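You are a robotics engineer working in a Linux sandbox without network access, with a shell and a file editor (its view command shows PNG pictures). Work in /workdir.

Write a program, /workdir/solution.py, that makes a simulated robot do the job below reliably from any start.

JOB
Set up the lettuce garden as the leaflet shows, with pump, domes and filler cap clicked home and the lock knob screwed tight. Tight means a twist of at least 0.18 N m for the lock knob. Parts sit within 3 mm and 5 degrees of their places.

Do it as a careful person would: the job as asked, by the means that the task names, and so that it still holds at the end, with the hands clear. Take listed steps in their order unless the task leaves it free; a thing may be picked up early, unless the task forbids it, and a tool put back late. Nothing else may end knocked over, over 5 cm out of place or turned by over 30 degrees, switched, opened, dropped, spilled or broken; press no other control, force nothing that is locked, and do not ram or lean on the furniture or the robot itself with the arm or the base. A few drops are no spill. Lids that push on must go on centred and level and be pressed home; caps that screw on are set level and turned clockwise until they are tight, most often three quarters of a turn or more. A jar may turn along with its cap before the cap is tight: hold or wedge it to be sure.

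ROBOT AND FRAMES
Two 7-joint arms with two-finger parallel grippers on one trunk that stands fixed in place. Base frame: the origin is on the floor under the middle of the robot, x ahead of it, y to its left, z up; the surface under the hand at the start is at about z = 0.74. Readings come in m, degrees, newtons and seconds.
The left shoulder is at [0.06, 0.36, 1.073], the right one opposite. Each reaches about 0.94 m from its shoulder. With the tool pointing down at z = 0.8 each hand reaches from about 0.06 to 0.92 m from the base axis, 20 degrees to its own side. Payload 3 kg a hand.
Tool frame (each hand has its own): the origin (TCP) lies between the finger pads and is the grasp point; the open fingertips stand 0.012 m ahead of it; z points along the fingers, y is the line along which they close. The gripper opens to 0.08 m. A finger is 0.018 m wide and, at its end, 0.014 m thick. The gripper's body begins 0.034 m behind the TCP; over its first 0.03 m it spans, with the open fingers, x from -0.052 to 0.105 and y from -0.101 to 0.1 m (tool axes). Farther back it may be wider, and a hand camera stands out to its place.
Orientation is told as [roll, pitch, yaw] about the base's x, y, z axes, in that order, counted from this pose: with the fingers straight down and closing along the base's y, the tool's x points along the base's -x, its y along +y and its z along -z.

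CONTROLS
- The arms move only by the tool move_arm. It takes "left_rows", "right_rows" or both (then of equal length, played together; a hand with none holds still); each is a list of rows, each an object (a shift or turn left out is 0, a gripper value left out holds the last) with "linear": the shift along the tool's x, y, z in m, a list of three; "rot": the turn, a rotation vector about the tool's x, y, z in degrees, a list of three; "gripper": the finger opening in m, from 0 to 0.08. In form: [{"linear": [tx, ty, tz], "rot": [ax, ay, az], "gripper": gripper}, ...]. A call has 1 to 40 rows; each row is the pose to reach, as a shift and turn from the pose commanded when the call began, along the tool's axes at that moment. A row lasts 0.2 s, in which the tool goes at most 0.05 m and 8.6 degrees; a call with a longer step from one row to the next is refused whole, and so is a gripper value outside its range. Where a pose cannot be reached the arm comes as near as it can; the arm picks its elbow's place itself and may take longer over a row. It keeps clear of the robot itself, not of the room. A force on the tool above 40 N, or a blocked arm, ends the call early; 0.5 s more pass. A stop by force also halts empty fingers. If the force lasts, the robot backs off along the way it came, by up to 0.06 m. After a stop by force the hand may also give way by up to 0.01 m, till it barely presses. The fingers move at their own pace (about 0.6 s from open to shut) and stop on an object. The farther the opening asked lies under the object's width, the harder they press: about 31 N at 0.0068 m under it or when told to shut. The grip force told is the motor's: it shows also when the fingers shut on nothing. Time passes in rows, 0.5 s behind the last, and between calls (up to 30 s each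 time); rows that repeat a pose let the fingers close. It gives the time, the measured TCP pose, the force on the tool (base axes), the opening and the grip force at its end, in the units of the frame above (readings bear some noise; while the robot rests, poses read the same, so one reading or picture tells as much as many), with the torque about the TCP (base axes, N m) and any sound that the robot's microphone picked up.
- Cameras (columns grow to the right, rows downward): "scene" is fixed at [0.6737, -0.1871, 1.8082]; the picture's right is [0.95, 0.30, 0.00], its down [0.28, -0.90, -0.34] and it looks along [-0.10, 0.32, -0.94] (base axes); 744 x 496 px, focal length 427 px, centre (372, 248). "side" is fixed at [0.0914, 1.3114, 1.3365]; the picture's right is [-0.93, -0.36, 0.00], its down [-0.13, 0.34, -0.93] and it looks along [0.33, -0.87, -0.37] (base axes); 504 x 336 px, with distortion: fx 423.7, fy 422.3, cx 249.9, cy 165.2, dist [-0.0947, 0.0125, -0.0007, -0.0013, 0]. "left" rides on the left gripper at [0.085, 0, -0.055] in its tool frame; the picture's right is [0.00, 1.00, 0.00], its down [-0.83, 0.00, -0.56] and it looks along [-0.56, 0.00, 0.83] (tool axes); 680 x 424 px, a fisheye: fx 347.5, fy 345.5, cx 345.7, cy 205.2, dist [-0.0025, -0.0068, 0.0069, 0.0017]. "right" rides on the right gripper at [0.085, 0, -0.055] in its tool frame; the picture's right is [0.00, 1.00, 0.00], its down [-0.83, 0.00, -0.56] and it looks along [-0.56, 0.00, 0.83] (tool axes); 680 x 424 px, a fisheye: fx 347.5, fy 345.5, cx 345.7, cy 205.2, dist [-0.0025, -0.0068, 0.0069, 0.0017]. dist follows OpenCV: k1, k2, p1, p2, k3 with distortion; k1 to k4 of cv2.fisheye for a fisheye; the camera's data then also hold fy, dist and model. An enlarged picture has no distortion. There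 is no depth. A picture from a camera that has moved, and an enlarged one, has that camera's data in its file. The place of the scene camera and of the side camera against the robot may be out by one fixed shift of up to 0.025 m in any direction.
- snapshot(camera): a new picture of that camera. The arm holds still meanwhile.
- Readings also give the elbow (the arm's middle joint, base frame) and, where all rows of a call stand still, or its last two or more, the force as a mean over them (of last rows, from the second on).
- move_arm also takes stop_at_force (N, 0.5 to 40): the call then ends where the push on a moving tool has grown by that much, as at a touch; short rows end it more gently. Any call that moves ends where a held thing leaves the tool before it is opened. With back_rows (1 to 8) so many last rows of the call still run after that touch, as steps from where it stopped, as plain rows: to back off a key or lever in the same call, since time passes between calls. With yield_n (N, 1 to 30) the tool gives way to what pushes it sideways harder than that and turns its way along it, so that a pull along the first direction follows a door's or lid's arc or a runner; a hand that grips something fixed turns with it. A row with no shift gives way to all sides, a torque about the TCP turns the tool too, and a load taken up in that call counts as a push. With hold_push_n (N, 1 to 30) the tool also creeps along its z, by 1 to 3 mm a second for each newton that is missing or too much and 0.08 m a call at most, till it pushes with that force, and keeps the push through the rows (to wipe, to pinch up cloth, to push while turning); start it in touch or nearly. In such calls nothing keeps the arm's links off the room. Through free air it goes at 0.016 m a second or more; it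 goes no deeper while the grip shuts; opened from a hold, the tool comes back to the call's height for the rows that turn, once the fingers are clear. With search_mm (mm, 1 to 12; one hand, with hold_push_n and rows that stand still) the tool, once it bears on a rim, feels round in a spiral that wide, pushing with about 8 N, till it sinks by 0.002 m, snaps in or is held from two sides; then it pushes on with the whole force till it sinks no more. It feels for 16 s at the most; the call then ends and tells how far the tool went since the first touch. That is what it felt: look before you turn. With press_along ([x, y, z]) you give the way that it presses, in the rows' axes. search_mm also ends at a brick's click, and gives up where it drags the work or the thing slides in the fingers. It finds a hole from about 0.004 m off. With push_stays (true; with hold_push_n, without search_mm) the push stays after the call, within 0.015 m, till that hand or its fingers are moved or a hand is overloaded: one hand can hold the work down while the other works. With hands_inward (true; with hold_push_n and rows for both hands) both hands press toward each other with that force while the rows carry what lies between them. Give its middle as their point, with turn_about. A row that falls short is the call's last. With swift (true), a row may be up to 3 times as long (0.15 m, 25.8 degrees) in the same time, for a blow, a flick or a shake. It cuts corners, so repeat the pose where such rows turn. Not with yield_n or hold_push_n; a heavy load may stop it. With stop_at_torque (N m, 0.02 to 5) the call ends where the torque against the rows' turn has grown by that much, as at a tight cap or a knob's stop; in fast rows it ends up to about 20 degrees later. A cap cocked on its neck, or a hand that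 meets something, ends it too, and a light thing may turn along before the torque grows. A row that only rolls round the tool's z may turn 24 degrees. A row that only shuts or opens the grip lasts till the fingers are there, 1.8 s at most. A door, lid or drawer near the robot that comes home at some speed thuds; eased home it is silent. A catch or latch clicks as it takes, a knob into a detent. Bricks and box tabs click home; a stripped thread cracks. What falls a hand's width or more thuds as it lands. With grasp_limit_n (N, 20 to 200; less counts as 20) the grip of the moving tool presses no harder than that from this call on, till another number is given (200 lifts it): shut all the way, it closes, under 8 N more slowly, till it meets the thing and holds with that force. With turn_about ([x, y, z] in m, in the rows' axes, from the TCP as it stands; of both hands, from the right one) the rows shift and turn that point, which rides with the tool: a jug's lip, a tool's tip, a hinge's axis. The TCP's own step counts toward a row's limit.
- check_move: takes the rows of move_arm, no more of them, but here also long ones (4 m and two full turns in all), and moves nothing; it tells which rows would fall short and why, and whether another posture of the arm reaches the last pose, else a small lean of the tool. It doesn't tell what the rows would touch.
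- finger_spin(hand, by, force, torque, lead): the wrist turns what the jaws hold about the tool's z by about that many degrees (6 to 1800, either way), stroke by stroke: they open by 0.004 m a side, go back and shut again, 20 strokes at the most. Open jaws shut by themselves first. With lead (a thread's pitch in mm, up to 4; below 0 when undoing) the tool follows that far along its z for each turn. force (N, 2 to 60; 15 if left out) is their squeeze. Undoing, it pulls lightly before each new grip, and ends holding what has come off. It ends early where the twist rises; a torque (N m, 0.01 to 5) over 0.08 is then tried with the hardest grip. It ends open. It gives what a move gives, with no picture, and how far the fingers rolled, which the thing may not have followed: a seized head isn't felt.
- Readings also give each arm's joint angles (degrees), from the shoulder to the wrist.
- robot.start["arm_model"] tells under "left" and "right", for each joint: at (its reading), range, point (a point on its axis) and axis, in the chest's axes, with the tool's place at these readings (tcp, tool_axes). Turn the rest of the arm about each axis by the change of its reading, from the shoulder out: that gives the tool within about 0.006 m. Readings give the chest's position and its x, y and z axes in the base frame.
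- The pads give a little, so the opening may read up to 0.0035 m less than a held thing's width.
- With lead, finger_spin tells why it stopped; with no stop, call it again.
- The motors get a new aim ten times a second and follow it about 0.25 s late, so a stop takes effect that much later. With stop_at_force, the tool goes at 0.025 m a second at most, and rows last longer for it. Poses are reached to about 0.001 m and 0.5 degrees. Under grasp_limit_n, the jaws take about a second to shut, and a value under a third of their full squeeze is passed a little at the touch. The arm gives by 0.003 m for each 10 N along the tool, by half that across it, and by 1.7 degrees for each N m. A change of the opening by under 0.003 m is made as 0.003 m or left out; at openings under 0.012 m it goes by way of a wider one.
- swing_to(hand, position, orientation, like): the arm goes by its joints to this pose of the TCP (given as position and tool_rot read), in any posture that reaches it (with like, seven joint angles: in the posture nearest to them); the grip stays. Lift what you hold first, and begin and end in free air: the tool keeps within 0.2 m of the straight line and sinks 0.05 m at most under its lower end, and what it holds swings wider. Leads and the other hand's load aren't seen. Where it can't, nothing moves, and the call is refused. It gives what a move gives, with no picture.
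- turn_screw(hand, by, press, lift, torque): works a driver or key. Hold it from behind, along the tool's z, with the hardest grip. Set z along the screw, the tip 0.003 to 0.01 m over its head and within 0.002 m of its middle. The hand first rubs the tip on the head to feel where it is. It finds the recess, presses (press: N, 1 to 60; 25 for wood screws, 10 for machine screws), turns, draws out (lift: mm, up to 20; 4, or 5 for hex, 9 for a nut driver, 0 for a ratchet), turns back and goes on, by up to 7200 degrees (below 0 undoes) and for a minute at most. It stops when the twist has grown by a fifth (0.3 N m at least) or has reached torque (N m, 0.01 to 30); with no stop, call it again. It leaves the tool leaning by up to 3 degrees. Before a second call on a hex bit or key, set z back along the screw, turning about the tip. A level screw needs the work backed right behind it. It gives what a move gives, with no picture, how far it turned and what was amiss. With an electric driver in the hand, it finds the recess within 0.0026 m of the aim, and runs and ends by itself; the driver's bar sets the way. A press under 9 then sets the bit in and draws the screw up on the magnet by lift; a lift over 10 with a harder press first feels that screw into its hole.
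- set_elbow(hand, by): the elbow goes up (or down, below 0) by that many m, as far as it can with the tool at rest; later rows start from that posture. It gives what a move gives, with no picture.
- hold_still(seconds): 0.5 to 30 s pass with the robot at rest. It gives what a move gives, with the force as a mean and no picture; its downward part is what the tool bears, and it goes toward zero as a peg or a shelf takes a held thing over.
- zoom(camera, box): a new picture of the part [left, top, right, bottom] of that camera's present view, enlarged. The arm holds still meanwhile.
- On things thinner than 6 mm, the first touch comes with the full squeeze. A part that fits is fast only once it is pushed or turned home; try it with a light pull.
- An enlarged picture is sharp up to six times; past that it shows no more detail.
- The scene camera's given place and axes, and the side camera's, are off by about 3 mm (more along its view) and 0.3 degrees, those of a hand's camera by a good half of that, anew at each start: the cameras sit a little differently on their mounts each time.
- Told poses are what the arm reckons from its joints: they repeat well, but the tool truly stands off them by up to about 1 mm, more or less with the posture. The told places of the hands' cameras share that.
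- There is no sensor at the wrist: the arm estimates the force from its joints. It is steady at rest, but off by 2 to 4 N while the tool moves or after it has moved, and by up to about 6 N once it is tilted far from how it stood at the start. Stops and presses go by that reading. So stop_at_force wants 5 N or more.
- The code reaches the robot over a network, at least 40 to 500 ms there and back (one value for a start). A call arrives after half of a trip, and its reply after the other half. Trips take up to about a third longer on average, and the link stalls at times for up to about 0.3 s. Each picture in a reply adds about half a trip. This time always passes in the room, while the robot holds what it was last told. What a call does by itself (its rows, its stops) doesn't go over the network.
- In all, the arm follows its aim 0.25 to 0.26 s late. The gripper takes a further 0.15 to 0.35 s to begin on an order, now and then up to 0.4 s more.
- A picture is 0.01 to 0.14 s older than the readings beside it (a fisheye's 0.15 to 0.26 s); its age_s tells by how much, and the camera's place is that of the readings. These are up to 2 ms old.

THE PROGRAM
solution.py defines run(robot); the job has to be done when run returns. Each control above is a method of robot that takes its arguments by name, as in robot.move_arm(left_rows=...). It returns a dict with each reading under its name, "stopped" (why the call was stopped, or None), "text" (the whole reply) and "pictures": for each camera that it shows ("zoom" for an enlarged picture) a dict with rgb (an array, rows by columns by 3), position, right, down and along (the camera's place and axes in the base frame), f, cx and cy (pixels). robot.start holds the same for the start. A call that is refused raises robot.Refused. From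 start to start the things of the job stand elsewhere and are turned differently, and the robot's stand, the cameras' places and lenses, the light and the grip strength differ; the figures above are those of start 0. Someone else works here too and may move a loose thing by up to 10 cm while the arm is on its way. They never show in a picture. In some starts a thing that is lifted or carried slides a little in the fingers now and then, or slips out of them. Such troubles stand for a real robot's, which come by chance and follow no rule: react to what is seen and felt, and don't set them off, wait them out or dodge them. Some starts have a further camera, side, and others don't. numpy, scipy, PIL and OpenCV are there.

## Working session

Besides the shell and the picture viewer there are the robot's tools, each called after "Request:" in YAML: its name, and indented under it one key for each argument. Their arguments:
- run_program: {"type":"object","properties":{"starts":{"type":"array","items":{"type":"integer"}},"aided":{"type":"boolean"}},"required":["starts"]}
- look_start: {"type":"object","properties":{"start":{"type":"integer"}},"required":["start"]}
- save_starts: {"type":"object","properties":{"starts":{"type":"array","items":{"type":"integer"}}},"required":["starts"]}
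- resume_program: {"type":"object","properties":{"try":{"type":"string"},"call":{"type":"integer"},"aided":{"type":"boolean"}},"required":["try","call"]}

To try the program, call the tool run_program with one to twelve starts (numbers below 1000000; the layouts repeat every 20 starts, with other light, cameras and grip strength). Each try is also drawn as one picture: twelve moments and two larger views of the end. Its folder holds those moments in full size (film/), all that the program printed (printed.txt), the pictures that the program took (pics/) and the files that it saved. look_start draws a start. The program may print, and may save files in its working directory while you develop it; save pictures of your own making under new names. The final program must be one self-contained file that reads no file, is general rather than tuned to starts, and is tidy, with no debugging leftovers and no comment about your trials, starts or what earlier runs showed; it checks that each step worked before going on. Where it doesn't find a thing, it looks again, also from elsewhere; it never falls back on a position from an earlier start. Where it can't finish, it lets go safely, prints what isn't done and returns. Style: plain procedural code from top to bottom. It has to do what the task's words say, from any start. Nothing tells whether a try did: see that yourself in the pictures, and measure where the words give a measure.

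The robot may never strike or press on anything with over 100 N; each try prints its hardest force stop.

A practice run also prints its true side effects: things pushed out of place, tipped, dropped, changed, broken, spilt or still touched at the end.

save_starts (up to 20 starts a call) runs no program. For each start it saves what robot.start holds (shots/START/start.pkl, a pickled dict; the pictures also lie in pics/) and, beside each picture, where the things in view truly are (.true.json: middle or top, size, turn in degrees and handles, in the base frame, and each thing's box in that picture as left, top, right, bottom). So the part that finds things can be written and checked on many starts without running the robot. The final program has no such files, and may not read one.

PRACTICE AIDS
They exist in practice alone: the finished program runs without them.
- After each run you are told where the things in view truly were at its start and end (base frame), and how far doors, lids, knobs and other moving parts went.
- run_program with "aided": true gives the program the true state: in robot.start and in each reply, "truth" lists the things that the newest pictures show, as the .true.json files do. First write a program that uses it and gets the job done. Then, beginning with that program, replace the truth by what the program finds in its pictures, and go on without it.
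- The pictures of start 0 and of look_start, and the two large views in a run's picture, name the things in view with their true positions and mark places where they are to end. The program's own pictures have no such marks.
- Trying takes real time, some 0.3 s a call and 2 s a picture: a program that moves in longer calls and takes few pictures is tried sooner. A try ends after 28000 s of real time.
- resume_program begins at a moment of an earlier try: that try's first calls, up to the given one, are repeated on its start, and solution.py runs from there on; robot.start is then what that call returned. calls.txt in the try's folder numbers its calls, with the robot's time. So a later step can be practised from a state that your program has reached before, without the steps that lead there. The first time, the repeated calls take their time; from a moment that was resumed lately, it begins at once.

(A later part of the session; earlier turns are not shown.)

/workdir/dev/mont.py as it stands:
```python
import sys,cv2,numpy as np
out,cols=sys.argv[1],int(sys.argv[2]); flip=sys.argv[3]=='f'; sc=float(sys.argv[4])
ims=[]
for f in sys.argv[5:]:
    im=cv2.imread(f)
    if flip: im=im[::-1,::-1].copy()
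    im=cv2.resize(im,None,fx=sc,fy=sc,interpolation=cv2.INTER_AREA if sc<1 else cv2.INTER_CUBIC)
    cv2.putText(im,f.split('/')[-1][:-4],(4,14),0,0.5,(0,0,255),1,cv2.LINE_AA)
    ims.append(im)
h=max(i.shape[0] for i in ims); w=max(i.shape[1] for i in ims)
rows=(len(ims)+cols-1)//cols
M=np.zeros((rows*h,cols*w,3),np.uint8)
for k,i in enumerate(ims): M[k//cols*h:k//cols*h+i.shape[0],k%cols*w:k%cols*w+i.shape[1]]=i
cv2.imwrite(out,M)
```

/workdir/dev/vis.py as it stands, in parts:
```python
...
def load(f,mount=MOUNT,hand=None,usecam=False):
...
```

View /workdir/runs/012_start4/film.png

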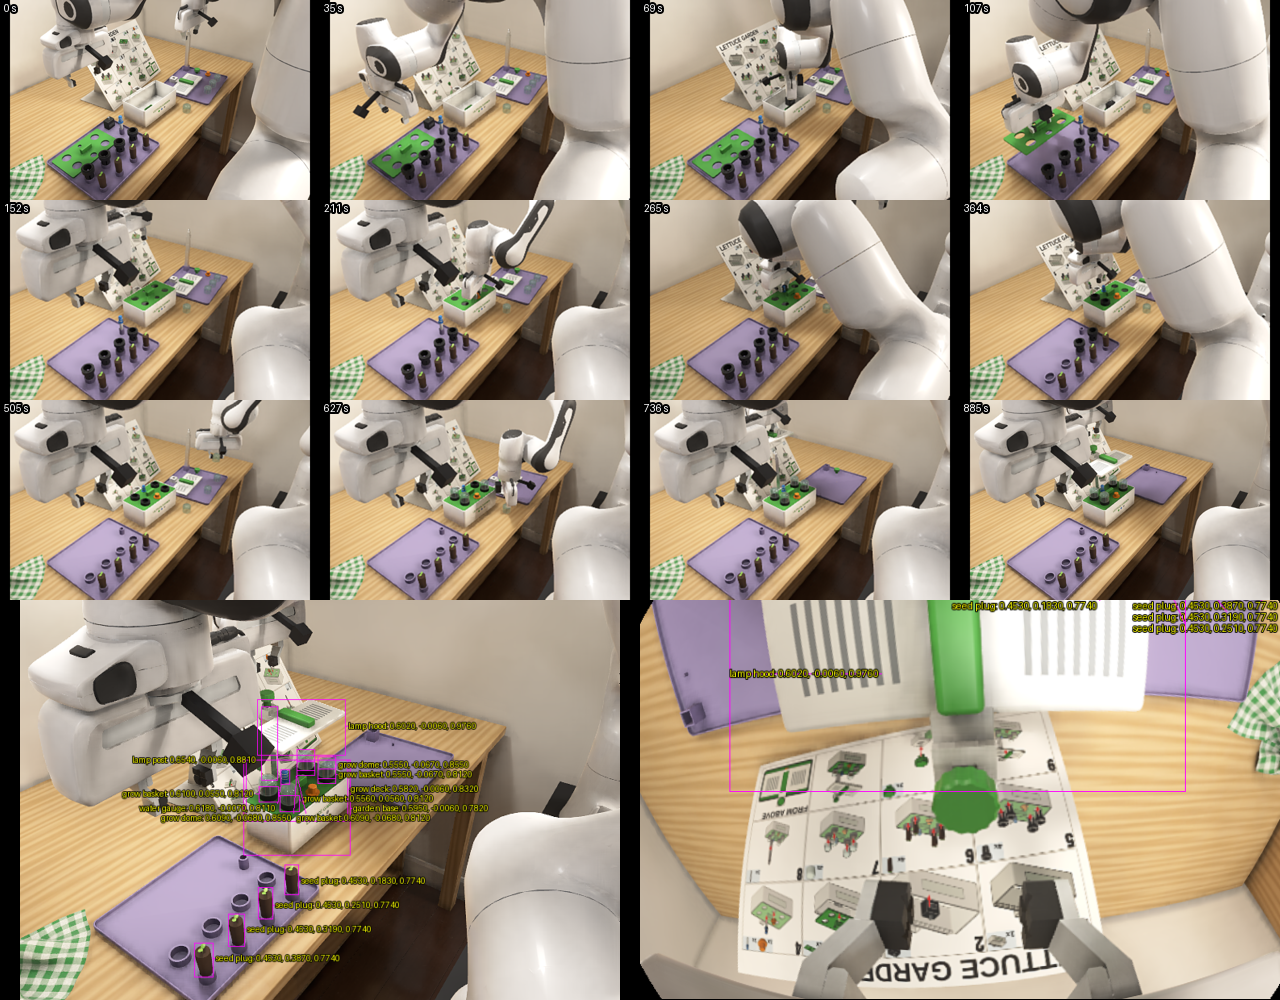

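```bash
cd /workdir; grep -E 'hold_push|finger_spin' runs/012_start4/log.txt | sed -e 's/r=\[[^]]*\]//' | cut -c1-520; echo; tail -n 22 runs/012_start4/log.txt | grep '^   ' | cut -c1-330
```

```text
   .46 t=80.2 move_arm {'left_rows': 8, 'hold_push_n': 25} p=[0.5755, -0.0063, 0.7961]  F=[-10.0, 5.7, 23.3] M=[0.17, 0.16, 0.08] w=0.0075 g=44.6 STOP=None | left joints allow a turn about the tool's z of: [140.0, -250.0] / heard: snap
   .68 t=121.8 move_arm {'left_rows': 8, 'hold_push_n': 8} p=[0.5762, -0.0054, 0.8403]  F=[1.4, 1.2, 2.4] M=[-0.26, -0.04, 0.19] w=0.0436 g=45.2 STOP=None | left joints allow a turn about the tool's z of: [90.0, -300.0]
   .113 t=211.0 move_arm {'right_rows': 8, 'hold_push_n': 22} p=[0.5412, -0.003, 0.8405]  F=[-7.7, -5.4, 21.2] M=[-0.15, 0.01, 0.08] w=0.0167 g=45.3 STOP=None | right joints allow a turn about the tool's z of: [130.0, -270.0] / heard: snap
   .139 t=264.8 move_arm {'left_rows': 8, 'hold_push_n': 6} p=[0.6129, -0.0084, 0.8429]  F=[-0.2, 2.0, 5.5] M=[-0.26, 0.02, 0.0] w=0.0132 g=29.0 STOP=None | left joints allow a turn about the tool's z of: [270.0, -110.0]
   .163 t=312.8 move_arm {'left_rows': 8, 'hold_push_n': 6} p=[0.5513, 0.058, 0.8393]  F=[-0.2, 3.6, 7.6] M=[-0.41, -0.13, 0.12] w=0.0367 g=26.6 STOP=None | left joints allow a turn about the tool's z of: [250.0, -160.0]
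   .187 t=359.5 move_arm {'left_rows': 8, 'hold_push_n': 6} p=[0.6068, 0.0546, 0.8397]  F=[-1.4, 2.9, 7.1] M=[-0.14, -0.19, 0.06] w=0.0367 g=25.8 STOP=None | left joints allow a turn about the tool's z of: [270.0, -120.0]
   .212 t=406.5 move_arm {'left_rows': 8, 'hold_push_n': 6} p=[0.545, -0.0663, 0.839]  F=[-0.8, 1.7, 5.3] M=[0.2, -0.23, 0.16] w=0.0367 g=26.6 STOP=None | left joints allow a turn about the tool's z of: [280.0, -110.0]
   .237 t=452.6 move_arm {'left_rows': 8, 'hold_push_n': 6} p=[0.5984, -0.0687, 0.839]  F=[-0.9, 1.7, 6.0] M=[0.07, -0.13, 0.09] w=0.037 g=26.6 STOP=None | left joints allow a turn about the tool's z of: [270.0, -110.0]
   .263 t=521.4 move_arm {'right_rows': 8, 'hold_push_n': 18} p=[0.554, 0.0582, 0.8603]  F=[-5.9, -1.0, 18.7] M=[-0.24, -0.05, 0.16] w=0.0352 g=21.8 STOP=None | right joints allow a turn about the tool's z of: [90.0, -300.0] / heard: snap
   .287 t=568.8 move_arm {'right_rows': 8, 'hold_push_n': 18} p=[0.6092, 0.0553, 0.8611]  F=[-7.7, -4.4, 18.9] M=[-0.25, 0.09, 0.02] w=0.0343 g=21.5 STOP=None | right joints allow a turn about the tool's z of: [100.0, -280.0] / heard: snap
   .309 t=610.7 move_arm {'right_rows': 8, 'hold_push_n': 18} p=[0.5469, -0.0656, 0.8609]  F=[-3.8, -0.9, 17.2] M=[-0.09, 0.05, 0.08] w=0.0343 g=22.7 STOP=None | right joints allow a turn about the tool's z of: [120.0, -280.0] / heard: snap
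   .333 t=653.6 move_arm {'right_rows': 8, 'hold_push_n': 18} p=[0.6006, -0.0681, 0.8612]  F=[-4.5, -2.2, 19.4] M=[-0.11, 0.0, 0.07] w=0.0354 g=22.2 STOP=None | right joints allow a turn about the tool's z of: [130.0, -260.0] / heard: snap
   .357 t=701.2 move_arm {'right_rows': 8, 'hold_push_n': 10} p=[0.6503, -0.0095, 0.9663]  F=[-2.3, 0.3, 8.9] M=[-0.4, 0.08, 0.12] w=0.0174 g=45.4 STOP=None | right joints allow a turn about the tool's z of: [80.0, -270.0]
   .384 t=750.9 move_arm {'right_rows': 8, 'hold_push_n': 8} p=[0.5818, -0.0052, 0.991]  F=[-2.9, 0.3, 6.3] M=[-0.25, -0.5, 0.09] w=0.0216 g=44.9 STOP=None | right joints allow a turn about the tool's z of: [80.0, -280.0]
   .407 t=811.3 move_arm {'right_rows': 5, 'hold_push_n': 8, 'search_mm': 4} p=[0.654, -0.0077, 1.0135]  F=[-1.1, 2.7, 7.7] M=[0.11, -0.05, 0.17] w=0.0288 g=26.2 STOP=None | right joints allow a turn about the tool's z of: [80.0, -270.0] / the right tool went since the first touch: [0.0039, 0.0009, -0.0053]
   .408 t=813.8 move_arm {'right_rows': 8, 'hold_push_n': 5} p=[0.6542, -0.0082, 1.0135]  F=[-0.9, 2.5, 4.1] M=[0.25, -0.1, 0.19] w=0.0288 g=26.2 STOP=None | right joints allow a turn about the tool's z of: [80.0, -270.0]
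   .409 t=879.5 finger_spin {'hand': 'right', 'by': 900, 'force': 20, 'torque': 0.24, 'lead': 1.0} p=[0.6547, -0.0066, 1.0113]  F=[-1.6, -1.1, 0.8] M=[-0.08, -0.14, -0.06] w=0.0453 g=0.0 STOP=None | fingers rolled: 900.0 / strokes: 6

   .393 t=768.6 move_arm {'right_rows': 4} p=[0.5749, -0.4171, 0.8009] r=[-0.1, -0.2, 4.9] F=[-1.6, 0.4, 0.8] M=[-0.2, -0.34, 0.25] w=0.044 g=0.1 STOP=None | right joints allow a turn about the tool's z of: [170.0, -240.0]
   .394 t=771.3 move_arm {'right_rows': 9, 'stop_at_force': 8} p=[0.575, -0.4163, 0.7664] r=[0.4, 0.1, 5.0] F=[-0.9, 0.9, 0.0] M=[-0.16, -0.16, 0.05] w=0.044 g=0.0 STOP=None | right joints allow a turn about the tool's z of: [170.0, -240.0]
   .396 t=774.0 move_arm {'right_rows': 1} p=[0.5751, -0.4166, 0.7667] r=[-0.3, 0.2, 4.9] F=[-0.5, 1.3, 0.2] M=[-0.22, -0.12, 0.12] w=0.044 g=0.1 STOP=None | right joints allow a turn about the tool's z of: [170.0, -240.0]
   .397 t=776.1 move_arm {'right_rows': 1, 'grasp_limit_n': 30} p=[0.575, -0.4168, 0.7667] r=[-0.3, 0.2, 4.9] F=[-0.7, 1.2, 0.3] M=[-0.2, -0.16, 0.09] w=0.0288 g=26.8 STOP=None | right joints allow a turn about the tool's z of: [170.0, -240.0]
   .398 t=777.9 move_arm {'right_rows': 4} p=[0.5756, -0.4172, 0.7789] r=[-0.3, 0.2, 4.9] F=[-1.3, 0.8, -0.7] M=[-0.22, -0.21, 0.04] w=0.0288 g=26.8 STOP=None | right joints allow a turn about the tool's z of: [170.0, -240.0]
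   .399 t=780.7 move_arm {'right_rows': 9} p=[0.574, -0.417, 1.0382] r=[-0.3, 0.3, 4.9] F=[0.4, 0.3, -0.5] M=[-0.04, 0.18, 0.1] w=0.0288 g=26.6 STOP=None | right joints allow a turn about the tool's z of: [130.0, -190.0]
   .400 t=784.2 move_arm {'right_rows': 13} p=[0.6522, -0.0099, 1.0385] r=[0.0, 0.4, -3.2] F=[-0.9, 0.3, 0.6] M=[-0.16, 0.11, 0.08] w=0.0288 g=26.2 STOP=None | right joints allow a turn about the tool's z of: [80.0, -270.0]
   .404 t=789.9 move_arm {'right_rows': 6, 'stop_at_force': 8} p=[0.6496, -0.0101, 1.0211] r=[-0.3, 0.8, -3.2] F=[-1.3, -0.1, 0.2] M=[-0.05, -0.13, 0.1] w=0.0288 g=26.0 STOP=None | right joints allow a turn about the tool's z of: [80.0, -270.0]
   .406 t=793.8 move_arm {'right_rows': 9, 'stop_at_force': 6} p=[0.6502, -0.0089, 1.0187] r=[-0.6, 1.2, -3.7] F=[-0.1, 0.9, 0.8] M=[-0.23, -0.01, 0.07] w=0.0288 g=26.5 STOP=stopped in row 7 (right hand): the force on the tool changed by as much as was asked; the commanded pose now lies on the row's line, as far along as the too
   .407 t=811.3 move_arm {'right_rows': 5, 'hold_push_n': 8, 'search_mm': 4} p=[0.654, -0.0077, 1.0135] r=[0.1, 0.8, -3.7] F=[-1.1, 2.7, 7.7] M=[0.11, -0.05, 0.17] w=0.0288 g=26.2 STOP=None | right joints allow a turn about the tool's z of: [80.0, -270.0] / the right tool went since the first touch: [0.0039, 0.0009, -0.0053]
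   .408 t=813.8 move_arm {'right_rows': 8, 'hold_push_n': 5} p=[0.6542, -0.0082, 1.0135] r=[0.2, 0.9, -3.7] F=[-0.9, 2.5, 4.1] M=[0.25, -0.1, 0.19] w=0.0288 g=26.2 STOP=None | right joints allow a turn about the tool's z of: [80.0, -270.0]
   .409 t=879.5 finger_spin {'hand': 'right', 'by': 900, 'force': 20, 'torque': 0.24, 'lead': 1.0} p=[0.6547, -0.0066, 1.0113] r=[0.3, 1.0, -3.9] F=[-1.6, -1.1, 0.8] M=[-0.08, -0.14, -0.06] w=0.0453 g=0.0 STOP=None | fingers rolled: 900.0 / strokes: 6
   .410 t=881.0 move_arm {'right_rows': 1} p=[0.6547, -0.0066, 1.0113] r=[0.3, 1.0, -3.9] F=[-1.5, -1.0, 0.5] M=[-0.12, -0.12, -0.08] w=0.0363 g=0.1 STOP=None | right joints allow a turn about the tool's z of: [90.0, -260.0]
   .411 t=883.2 move_arm {'right_rows': 6} p=[0.6548, -0.0065, 1.0719] r=[0.3, 1.0, -3.9] F=[-1.6, -1.0, 0.2] M=[-0.19, -0.25, 0.17] w=0.0363 g=0.0 STOP=None | right joints allow a turn about the tool's z of: [90.0, -260.0]
```

```bash
cd /workdir; for s in 5 7; do echo == $s; grep -v '^   \.' runs/012_start$s/log.txt | grep -E 'pump|deck N|deck s|press deck|post|hood|knob|stopped|search' | sed -e 's/: the force on the tool changed by.*got//' | cut -c1-200; done
```

```text
== 5
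#7 v0 ['base', 'deck', 'gauge', 'basket', 'plug', 'basket', 'plug', 'basket', 'plug', 'basket', 'plug', 'post', 'hood', 'pump', 'dome', 'dome', 'cap', 'knob', 'dome', 'dome']
#7 v0 way pump hand=left yaw=315 lean=0 turn=0 effort=53
#30 v6 sight pump 0.716 [-0.1   0.59  0.33] err [-0.1  0.6  0.3] tilt 0
#35 v6 gripped pump 0.0078 [ 0.63  0.   -0.02]
#41 v7 hold pump 0.814 [-0.11 -0.33 -0.26] [-0.09  0.39 -0.08] err [-0.3  0.9  1.2] tilt 0 expected err [-0.3  0.5  0.9] tilt 0
#45 v8 entry pump None [0.03 0.12 3.68]
#46 v8 press pump [ 0.13 -0.08  1.98] time_s: 80.9
#50 v9 placed pump 0.769 [1.07 0.7  2.61] err [ 0.   0.5 -1.5] tilt 0
#68 v12 entry deck None [0.28 0.17 0.98]
#69 v12 press deck [ 0.58 -0.23  0.18] time_s: 122.6
#263 v45 entry dome stopped in row 6 (right hand) [0.55 0.24 3.03]
#287 v49 entry dome stopped in row 7 (right hand) [0.31 0.03 2.53]
#310 v53 entry dome stopped in row 7 (right hand) [0.38 0.26 2.76]
#334 v57 entry dome stopped in row 7 (right hand) [-0.   -0.09  3.23]
#339 v58 way post hand=right yaw=90 lean=0 turn=0 effort=25.2
#343 v59 sight post 0.465 [ 0.05 -0.07 -0.16] err [ 0.1 -0.1 -0.2] tilt 0
#348 v59 gripped post 0.0175 [-0.26  0.   -0.03]
#353 v60 hold post 0.698 [-0.53  0.29  0.37] [ 0.22 -0.57  2.37] err [ 2.2 -1.8  3.4] tilt 1 expected err [-0.3 -1.3  3.7] tilt 1
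#357 v61 entry post stopped in row 5 (right hand) [-0.21  0.46 65.25]
#358 v61 search post [ 0.99  0.56 63.55]
#359 v61 slide post stopped in row 4 (right hand) [ 0.   -0.3  63.45]
#360 v61 press post [ 0.1  -0.5  63.35] time_s: 707.6
#364 v62 placed post 0.0853 [ 0.07 -1.18 -0.13] err [ 19.8  11.5 -50.5] tilt 11
#364 v62 way hood hand=right yaw=90 lean=0 turn=0 effort=28.4
#368 v63 sight hood 0.963 [ 1.35  0.26 -0.9 ] err [ 1.4  0.3 -0.9] tilt 0
#373 v63 gripped hood 0.0219 [-0.76 -0.    0.7 ]
#379 v65 hold hood 0.884 [ 0.27  0.44 -0.17] [ 0.24  0.13 -0.08] err [ 1.6 -0.8 -0.8] tilt 1 expected err [ 1.9 -1.3 -0.8] tilt 1
#380 v66 host post 0.126 [0.03 0.12 0.03] err [ 19.8  11.7 -50.5] tilt 11
#384 v66 entry hood None [-0.12  0.38 24.58]
#385 v66 slide hood None [-0.22 -0.02  1.48]
#386 v66 press hood [  0.18  -0.32 -24.22] time_s: 757.1
#390 v67 placed hood 0.0778 [-0.77  0.1  -0.13] err [-2.3 -1.4 90.5] tilt 0
#390 v67 way knob hand=right yaw=90 lean=0 turn=0 effort=30.2
#394 v68 sight knob 0.344 [-0.3   1.31 -1.27] err -
#399 v68 gripped knob 0.0291 [-0.5   0.   -0.14]
#404 v69 hold knob 0.469 [-2.34  0.5   1.85] [-0.29 -1.98 -0.  ] err - expected err -
#405 v70 host hood 0.18 [ 0.3  -0.24 -1.23] err [-2.  -1.6 89.3] tilt 0
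#408 v70 entry knob None [ 0.6  -0.64  4.36]
#409 v70 press knob [ -0.5   -0.84 -12.14] time_s: 800.1
#410 v70 spin [  0.8   -0.74 -14.94] time_s: 820.1 / left_position: [0.3809, 0.4204, 1.1304] / left_tool_rot: [0.1, 0.0, 0.2] / left_wrist_force: [0.4, -1.3, 0.1] / left_mean force: [0.29, -1.39, 0.38
#414 v71 placed knob 0.134 [ 1.33 -0.89  1.36] err -
== 7
#7 v0 ['base', 'deck', 'gauge', 'basket', 'plug', 'basket', 'plug', 'basket', 'plug', 'basket', 'plug', 'post', 'hood', 'pump', 'dome', 'dome', 'cap', 'knob', 'dome', 'dome']
#7 v0 way pump hand=left yaw=315 lean=0 turn=0 effort=60.4
#30 v6 sight pump 0.792 [-0.02 -0.65 -0.48] err [-0.  -0.6 -0.5] tilt 0
#34 v6 gripped pump 0.0073 [-0.12  0.   -0.02]
#40 v7 hold pump 0.917 [-0.8   0.3   0.17] [0.04 0.52 0.34] err [-0.4 -1.2 -0.8] tilt 0 expected err [-0.4 -0.8 -0.7] tilt 0
#44 v8 entry pump None [ 0.23 -0.16  3.81]
#45 v8 press pump [ 0.13 -0.86  0.51] time_s: 72.5
#49 v9 placed pump 0.722 [-0.54 -0.97 -0.4 ] err [ 0.1  0.  -1. ] tilt 0
#66 v12 entry deck None [ 0.19 -0.21  0.42]
#67 v12 press deck [ 0.29 -0.11  0.22] time_s: 111.3
#111 v21 entry cap stopped in row 10 (right hand) [-0.21 -0.24  1.53]
#136 v25 entry gauge stopped in row 9 (left hand) [-0.21 -0.5  54.42]
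#137 v25 search gauge [-1.81 -0.3  -0.18]
#260 v45 entry dome stopped in row 7 (right hand) [0.34 0.36 1.81]
#284 v49 entry dome stopped in row 7 (right hand) [0.42 0.59 1.69]
#307 v53 entry dome stopped in row 7 (right hand) [ 0.51 -0.42  1.41]
#331 v57 entry dome stopped in row 7 (right hand) [-0.13  0.07  3.47]
#336 v58 way post hand=right yaw=90 lean=0 turn=0 effort=24
#340 v59 sight post 0.589 [-0.03  1.13  0.  ] err [-0.   1.1  0. ] tilt 0
#345 v59 gripped post 0.0175 [-0.19  0.   -0.3 ]
#350 v60 hold post 0.3 [-0.19  0.09  0.31] [-0.11 -0.3  -0.02] err [-15.8   2.6   0.9] tilt 10 expected err [-17.    2.1   1.2] tilt 10
#354 v61 entry post None [-0.58 -0.33 53.59]
#355 v61 slide post None [0.4181, 0.3739, 1.0917]
#356 v61 press post [  0.72   0.57 -23.11] time_s: 648.3
#360 v62 placed post 0.341 [ 0.85  1.77 -3.04] err [-17.1   2.   24.1] tilt 11
#360 v62 way hood hand=right yaw=90 lean=0 turn=0 effort=22.4
#365 v63 sight hood 0.00885 [3.45 4.99 0.01] err [ 86.8 -29.2   0. ] tilt 0
#367 v63 Traceback (most recent call last): /   File "solution.py", line 1016, in run /     assemble() /     ~~~~~~~~^^ /   File "solution.py", line 959, in assemble /     hood = install("hood", post,
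```

```bash
cd /workdir; cat > dev/trace.py <<'E'
import sys,glob,pickle,numpy as np
run=sys.argv[1]; kinds=sys.argv[2:]
last={}
for f in sorted(glob.glob(run+'/v*.pkl')):
    d=pickle.load(open(f,'rb'))
    for t in d['truth']:
        n=t['name'].split()[-1]
        if n in kinds:
            c=(tuple(t['centre']),t['yaw'],t['tilt'])
            if last.get(n)!=c: print(f.split('/')[-1][:-4],d['calls'],n,*c); last[n]=c
E
python dev/trace.py runs/012_start4 base post hood; echo; python dev/trace.py runs/012_start5 base post; echo;  python dev/trace.py runs/012_start7 base post hood; cd runs; python ../dev/mont.py /tmp/m.png 4 n 0.65 012_start4/v0{59,60,61,62,64,65,66,67,68,69,70,71}*.jpg
```

```text
v001_call_up 11 base (0.59, -0.006, 0.782) -93.0 0
v001_call_up 11 post (0.637, -0.41, 0.859) -85.0 0
v001_call_up 11 hood (0.577, -0.273, 0.757) -85.0 0
v060_measure_hold 351 post (0.651, -0.01, 0.962) -92.0 0
v060_measure_hold 351 hood (0.59, -0.274, 0.757) -89.0 0
v062_place 361 post (0.65, -0.009, 0.88) -93.0 0
v064_measure_hold 376 hood (0.734, -0.055, 1.03) -93.0 0
v067_place 388 post (0.649, -0.009, 0.881) -93.0 1
v067_place 388 hood (0.596, -0.006, 0.976) -93.0 3
v071_place 413 base (0.595, -0.006, 0.782) -90.0 0
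v071_place 413 post (0.654, -0.006, 0.881) -90.0 1
v071_place 413 hood (0.602, -0.006, 0.976) -90.0 3

v001_call_up 11 base (0.541, 0.055, 0.782) -90.0 0
v001_call_up 11 post (0.597, -0.379, 0.859) -90.0 0
v060_measure_hold 353 post (0.601, 0.056, 0.956) -90.0 1
v062_place 364 post (0.582, 0.045, 0.93) -90.0 11
v067_place 390 post (0.329, 0.02, 0.749) 96.0 90

v001_call_up 11 base (0.636, -0.069, 0.782) -86.0 0
v001_call_up 11 post (0.745, -0.455, 0.859) -90.0 0
v001_call_up 11 hood (0.699, -0.313, 0.757) -90.0 0
v026_place 142 base (0.636, -0.069, 0.782) -87.0 0
v060_measure_hold 350 base (0.636, -0.068, 0.782) -86.0 0
v060_measure_hold 350 post (0.712, -0.067, 0.961) -86.0 10
v060_measure_hold 350 hood (0.616, -0.285, 0.757) -83.0 0
v062_place 360 post (0.713, -0.066, 0.855) -86.0 11
```

View /tmp/m.png

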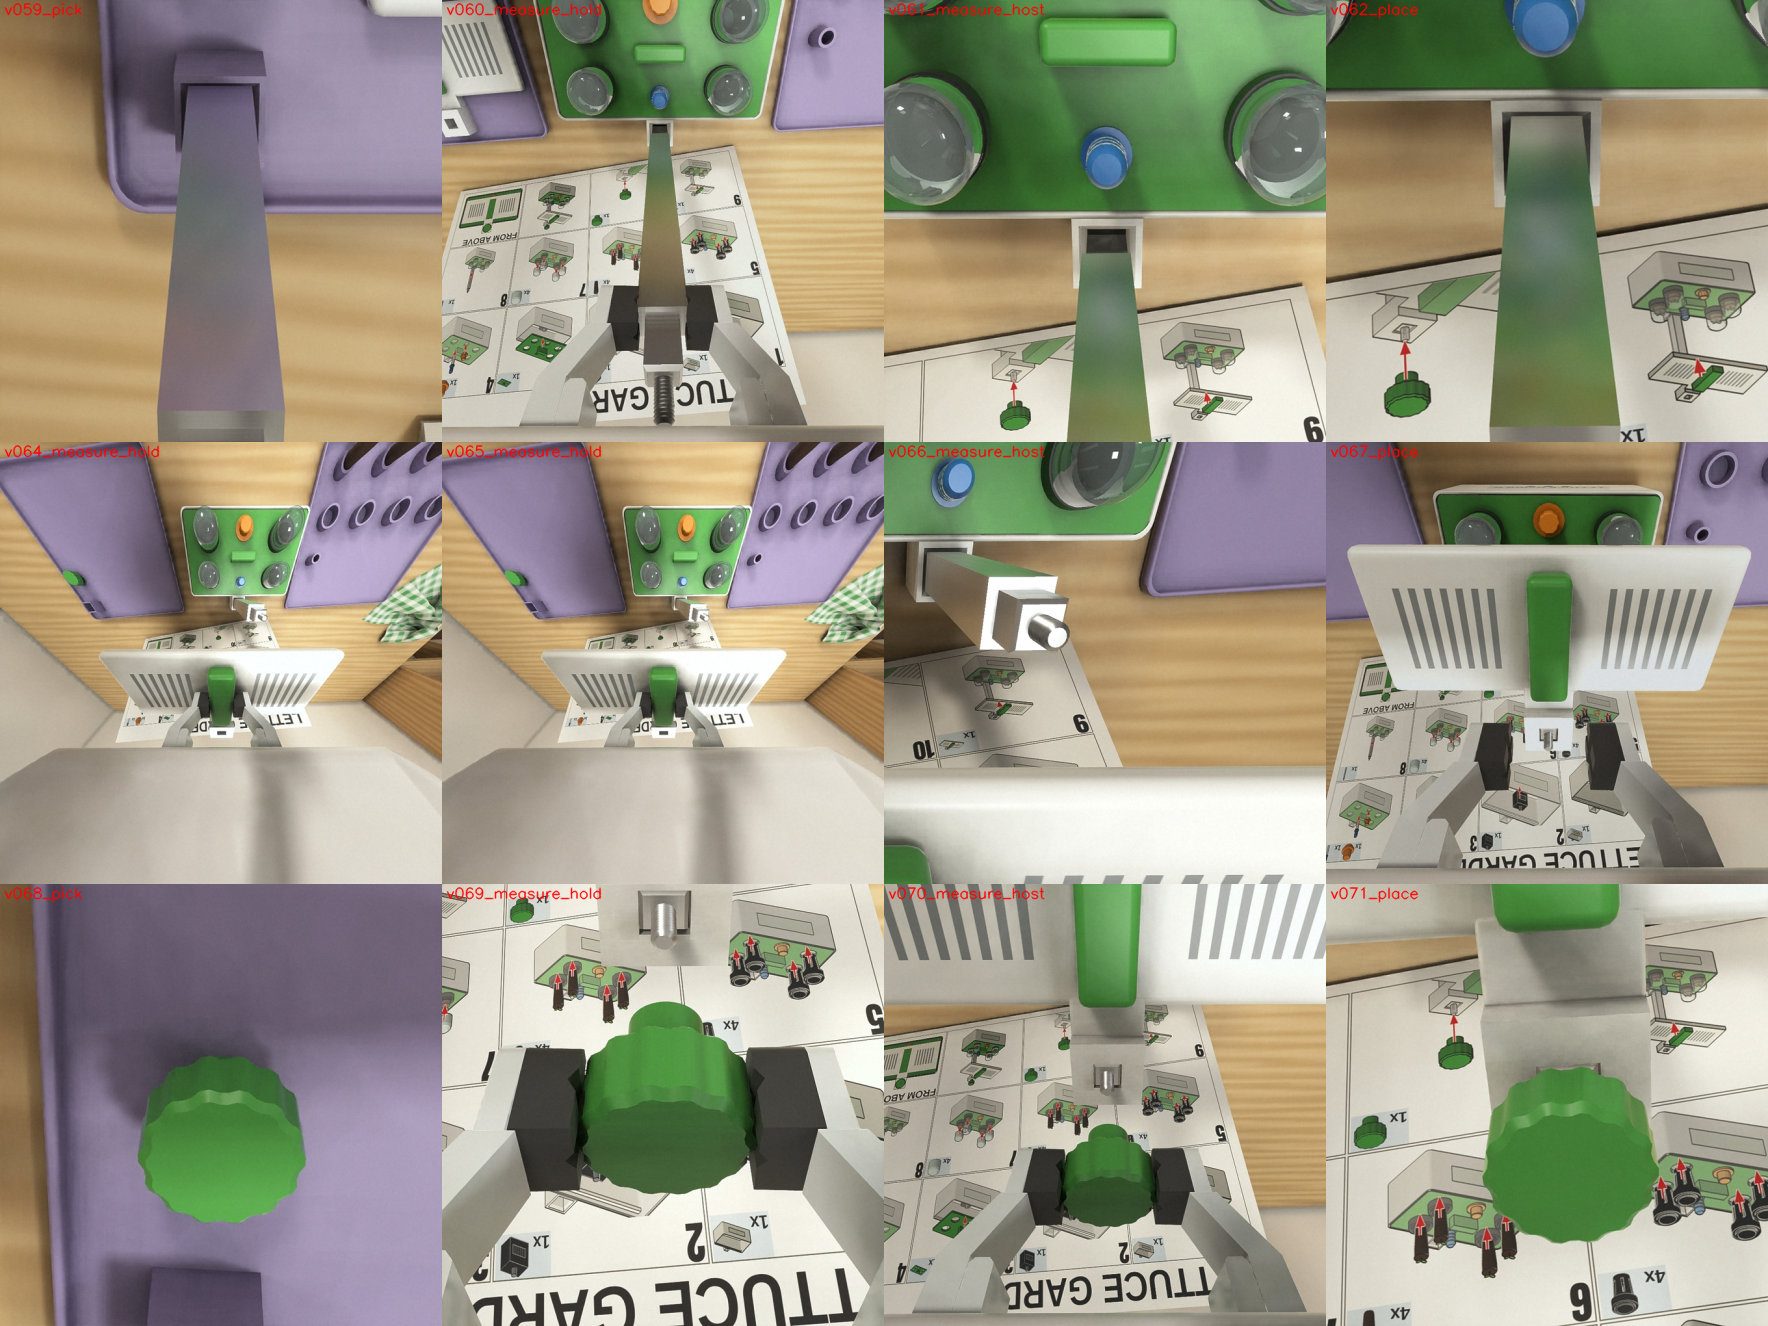

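```bash
cd /workdir; for s in 4 5 7; do grep -A12 'sight post' runs/012_start$s/log.txt | cut -c1-215; echo; done; cd runs; python ../dev/mont.py /tmp/m.png 3 n 0.8 012_start7/v0{59,60,63}*.jpg 012_start5/v0{59,60,61}*.jpg
```

```text
#341 v59 sight post 0.872 [-0.77 -1.33  0.12] err [-0.8 -1.3  0.1] tilt 0
   .342 t=669.5 move_arm {'right_rows': 4} p=[0.6365, -0.4115, 0.9799] r=[0.0, 0.2, -1.7] F=[-1.3, 0.7, 0.8] M=[-0.16, -0.04, 0.08] w=0.0546 g=0.1 STOP=None | right joints allow a turn about the tool's z of: [120.0,
   .343 t=672.2 move_arm {'right_rows': 9, 'stop_at_force': 8} p=[0.6365, -0.4107, 0.9454] r=[-0.1, -0.4, -1.3] F=[-1.0, 0.4, 0.5] M=[-0.16, -0.01, 0.08] w=0.0315 g=0.0 STOP=None | right joints allow a turn about th
   .345 t=674.9 move_arm {'right_rows': 1} p=[0.6357, -0.4115, 0.9452] r=[0.0, 0.3, -1.3] F=[-0.9, 0.6, 0.5] M=[-0.19, 0.03, -0.05] w=0.0315 g=0.2 STOP=None | right joints allow a turn about the tool's z of: [120.0,
   .346 t=676.4 move_arm {'right_rows': 1, 'grasp_limit_n': 60} p=[0.6357, -0.4114, 0.9452] r=[0.0, 0.3, -1.2] F=[-1.1, 1.2, 0.8] M=[-0.22, 0.03, 0.01] w=0.0174 g=45.1 STOP=None | right joints allow a turn about the
#346 v59 gripped post 0.0174 [-0.53  0.    0.08]
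   .347 t=678.5 move_arm {'right_rows': 6} p=[0.6359, -0.4113, 0.9894] r=[0.0, 0.3, -1.3] F=[-1.2, -0.4, -0.2] M=[-0.08, -0.17, 0.1] w=0.0174 g=45.3 STOP=None | right joints allow a turn about the tool's z of: [120.
   .348 t=680.3 move_arm {'right_rows': 4} p=[0.636, -0.4117, 1.0471] r=[0.0, 0.3, -1.3] F=[-2.0, -0.1, -0.7] M=[-0.07, -0.19, 0.11] w=0.0174 g=45.1 STOP=None | right joints allow a turn about the tool's z of: [120.
   .349 t=683.8 move_arm {'right_rows': 13} p=[0.6489, -0.0096, 1.0473] r=[0.4, 0.4, -3.0] F=[-2.0, 0.0, -0.2] M=[-0.06, -0.16, 0.12] w=0.0174 g=45.0 STOP=None | right joints allow a turn about the tool's z of: [80.
#351 v60 hold post 0.846 [-1.17  0.17  0.58] [ 0.44 -0.31 -0.2 ] err [ 0.4 -0.2 -0.2] tilt 0 expected err [-1.7  1.3  0.4] tilt 0
#352 v61 host base 0.804 [ 1.25  0.44 -1.14] err [ 0.6  0.3 -1.2] tilt 0
   .353 t=689.5 move_arm {'right_rows': 6, 'stop_at_force': 8} p=[0.6503, -0.0105, 1.0291] r=[0.5, 1.0, -3.6] F=[-1.5, -0.6, 0.1] M=[0.01, -0.13, 0.06] w=0.0174 g=44.6 STOP=None | right joints allow a turn about the
   .355 t=693.6 move_arm {'right_rows': 9, 'stop_at_force': 6} p=[0.6501, -0.0103, 1.0192] r=[0.5, 1.0, -3.6] F=[-0.7, 1.3, -0.1] M=[-0.31, -0.12, 0.23] w=0.0174 g=45.0 STOP=None | right joints allow a turn about th

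#343 v59 sight post 0.465 [ 0.05 -0.07 -0.16] err [ 0.1 -0.1 -0.2] tilt 0
   .344 t=663.4 move_arm {'right_rows': 4} p=[0.5976, -0.3792, 0.9794] r=[0.1, 0.1, 0.6] F=[-2.4, 0.4, 0.2] M=[-0.06, -0.24, -0.07] w=0.0319 g=0.2 STOP=None | right joints allow a turn about the tool's z of: [110.0,
   .345 t=666.0 move_arm {'right_rows': 9, 'stop_at_force': 8} p=[0.5968, -0.3782, 0.9447] r=[-0.3, -0.2, 0.5] F=[-2.8, -0.1, -0.8] M=[-0.05, -0.23, 0.01] w=0.0319 g=0.1 STOP=None | right joints allow a turn about t
   .347 t=668.6 move_arm {'right_rows': 1} p=[0.5968, -0.3796, 0.9448] r=[-0.3, -0.2, 0.5] F=[-3.3, 1.8, -1.0] M=[-0.23, -0.28, 0.02] w=0.0319 g=0.1 STOP=None | right joints allow a turn about the tool's z of: [120.
   .348 t=670.1 move_arm {'right_rows': 1, 'grasp_limit_n': 60} p=[0.5968, -0.3797, 0.9448] r=[0.1, -0.3, 0.5] F=[-2.7, 0.1, -0.6] M=[-0.08, -0.25, 0.05] w=0.0175 g=24.6 STOP=None | right joints allow a turn about t
#348 v59 gripped post 0.0175 [-0.26  0.   -0.03]
   .349 t=672.2 move_arm {'right_rows': 6} p=[0.5971, -0.3789, 0.9893] r=[0.2, -0.2, 0.5] F=[-1.3, 0.6, -2.5] M=[0.03, -0.06, 0.02] w=0.0175 g=25.1 STOP=None | right joints allow a turn about the tool's z of: [120.0
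   .350 t=673.9 move_arm {'right_rows': 4} p=[0.5978, -0.3793, 1.0477] r=[0.2, 0.1, 0.6] F=[-1.1, 0.3, -1.3] M=[-0.04, -0.09, 0.11] w=0.0175 g=24.9 STOP=None | right joints allow a turn about the tool's z of: [120.0
   .351 t=677.4 move_arm {'right_rows': 13} p=[0.6025, 0.0561, 1.046] r=[-0.3, 0.2, -0.2] F=[-2.2, 0.2, -1.0] M=[-0.05, -0.17, 0.03] w=0.0175 g=25.1 STOP=None | right joints allow a turn about the tool's z of: [70.0
#353 v60 hold post 0.698 [-0.53  0.29  0.37] [ 0.22 -0.57  2.37] err [ 2.2 -1.8  3.4] tilt 1 expected err [-0.3 -1.3  3.7] tilt 1
#354 v61 host base 0.58 [ 0.16  0.28 -1.32] err [ 0.5  1.9 -0.7] tilt 0
   .355 t=682.7 move_arm {'right_rows': 6, 'stop_at_force': 8} p=[0.6028, 0.0565, 1.0301] r=[0.5, 0.6, 2.0] F=[-1.2, 0.1, 0.7] M=[-0.06, 0.0, 0.07] w=0.0175 g=24.9 STOP=None | right joints allow a turn about the too
   .357 t=686.0 move_arm {'right_rows': 10, 'stop_at_force': 6} p=[0.6029, 0.0566, 1.0301] r=[0.5, 0.6, 2.0] F=[-1.0, 0.0, 1.3] M=[-0.07, 0.07, 0.07] w=0.0175 g=25.0 STOP=stopped in row 5 (right hand): the force on 

#340 v59 sight post 0.589 [-0.03  1.13  0.  ] err [-0.   1.1  0. ] tilt 0
   .341 t=619.1 move_arm {'right_rows': 4} p=[0.745, -0.4534, 0.9795] r=[0.0, -0.2, 6.5] F=[0.0, 2.3, 1.0] M=[-0.15, -0.01, 0.19] w=0.0448 g=0.0 STOP=None | right joints allow a turn about the tool's z of: [130.0, -
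   .342 t=621.7 move_arm {'right_rows': 9, 'stop_at_force': 8} p=[0.7452, -0.4534, 0.9456] r=[0.0, -0.2, 6.6] F=[-1.6, 3.5, 0.9] M=[-0.33, -0.1, 0.2] w=0.0318 g=0.1 STOP=None | right joints allow a turn about the to
   .344 t=624.1 move_arm {'right_rows': 1} p=[0.745, -0.4538, 0.9442] r=[-0.1, 0.4, 6.9] F=[-1.0, 1.4, 0.3] M=[-0.14, -0.15, 0.22] w=0.0318 g=0.2 STOP=None | right joints allow a turn about the tool's z of: [140.0, 
   .345 t=625.5 move_arm {'right_rows': 1, 'grasp_limit_n': 60} p=[0.7448, -0.454, 0.9447] r=[-0.1, 0.2, 6.7] F=[-1.3, 1.2, 1.5] M=[-0.16, -0.24, 0.08] w=0.0175 g=36.1 STOP=None | right joints allow a turn about the
#345 v59 gripped post 0.0175 [-0.19  0.   -0.3 ]
   .346 t=627.5 move_arm {'right_rows': 6} p=[0.745, -0.4542, 0.9887] r=[-0.3, -0.1, 6.8] F=[1.5, 0.9, -5.5] M=[-0.39, -0.12, 0.14] w=0.0175 g=35.8 STOP=None | right joints allow a turn about the tool's z of: [130.0
   .347 t=629.1 move_arm {'right_rows': 4} p=[0.7452, -0.4541, 1.0475] r=[-0.2, 0.3, 6.8] F=[-0.5, 0.3, -7.7] M=[-0.37, -0.3, 0.18] w=0.0182 g=35.3 STOP=None | right joints allow a turn about the tool's z of: [130.0
   .348 t=632.3 move_arm {'right_rows': 12} p=[0.6966, -0.0664, 1.0479] r=[0.8, 0.4, 3.7] F=[0.6, 0.7, -2.8] M=[0.05, 0.0, 0.1] w=0.0175 g=36.1 STOP=None | right joints allow a turn about the tool's z of: [90.0, -25
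#350 v60 hold post 0.3 [-0.19  0.09  0.31] [-0.11 -0.3  -0.02] err [-15.8   2.6   0.9] tilt 10 expected err [-17.    2.1   1.2] tilt 10
#351 v61 host base 0.83 [-0.19  0.05 -0.53] err [-0.1 -0.4 -0.4] tilt 0
   .352 t=637.0 move_arm {'right_rows': 6, 'stop_at_force': 8} p=[0.6978, -0.0647, 1.03] r=[0.4, 0.7, 4.2] F=[0.8, 0.5, -1.7] M=[-0.09, 0.04, 0.18] w=0.0175 g=36.3 STOP=None | right joints allow a turn about the too
   .354 t=641.2 move_arm {'right_rows': 10, 'stop_at_force': 6} p=[0.6964, -0.0654, 1.0187] r=[-0.1, 1.0, 4.2] F=[-2.0, 2.2, -0.2] M=[-0.18, -0.18, 0.07] w=0.0175 g=36.2 STOP=None | right joints allow a turn about t
```

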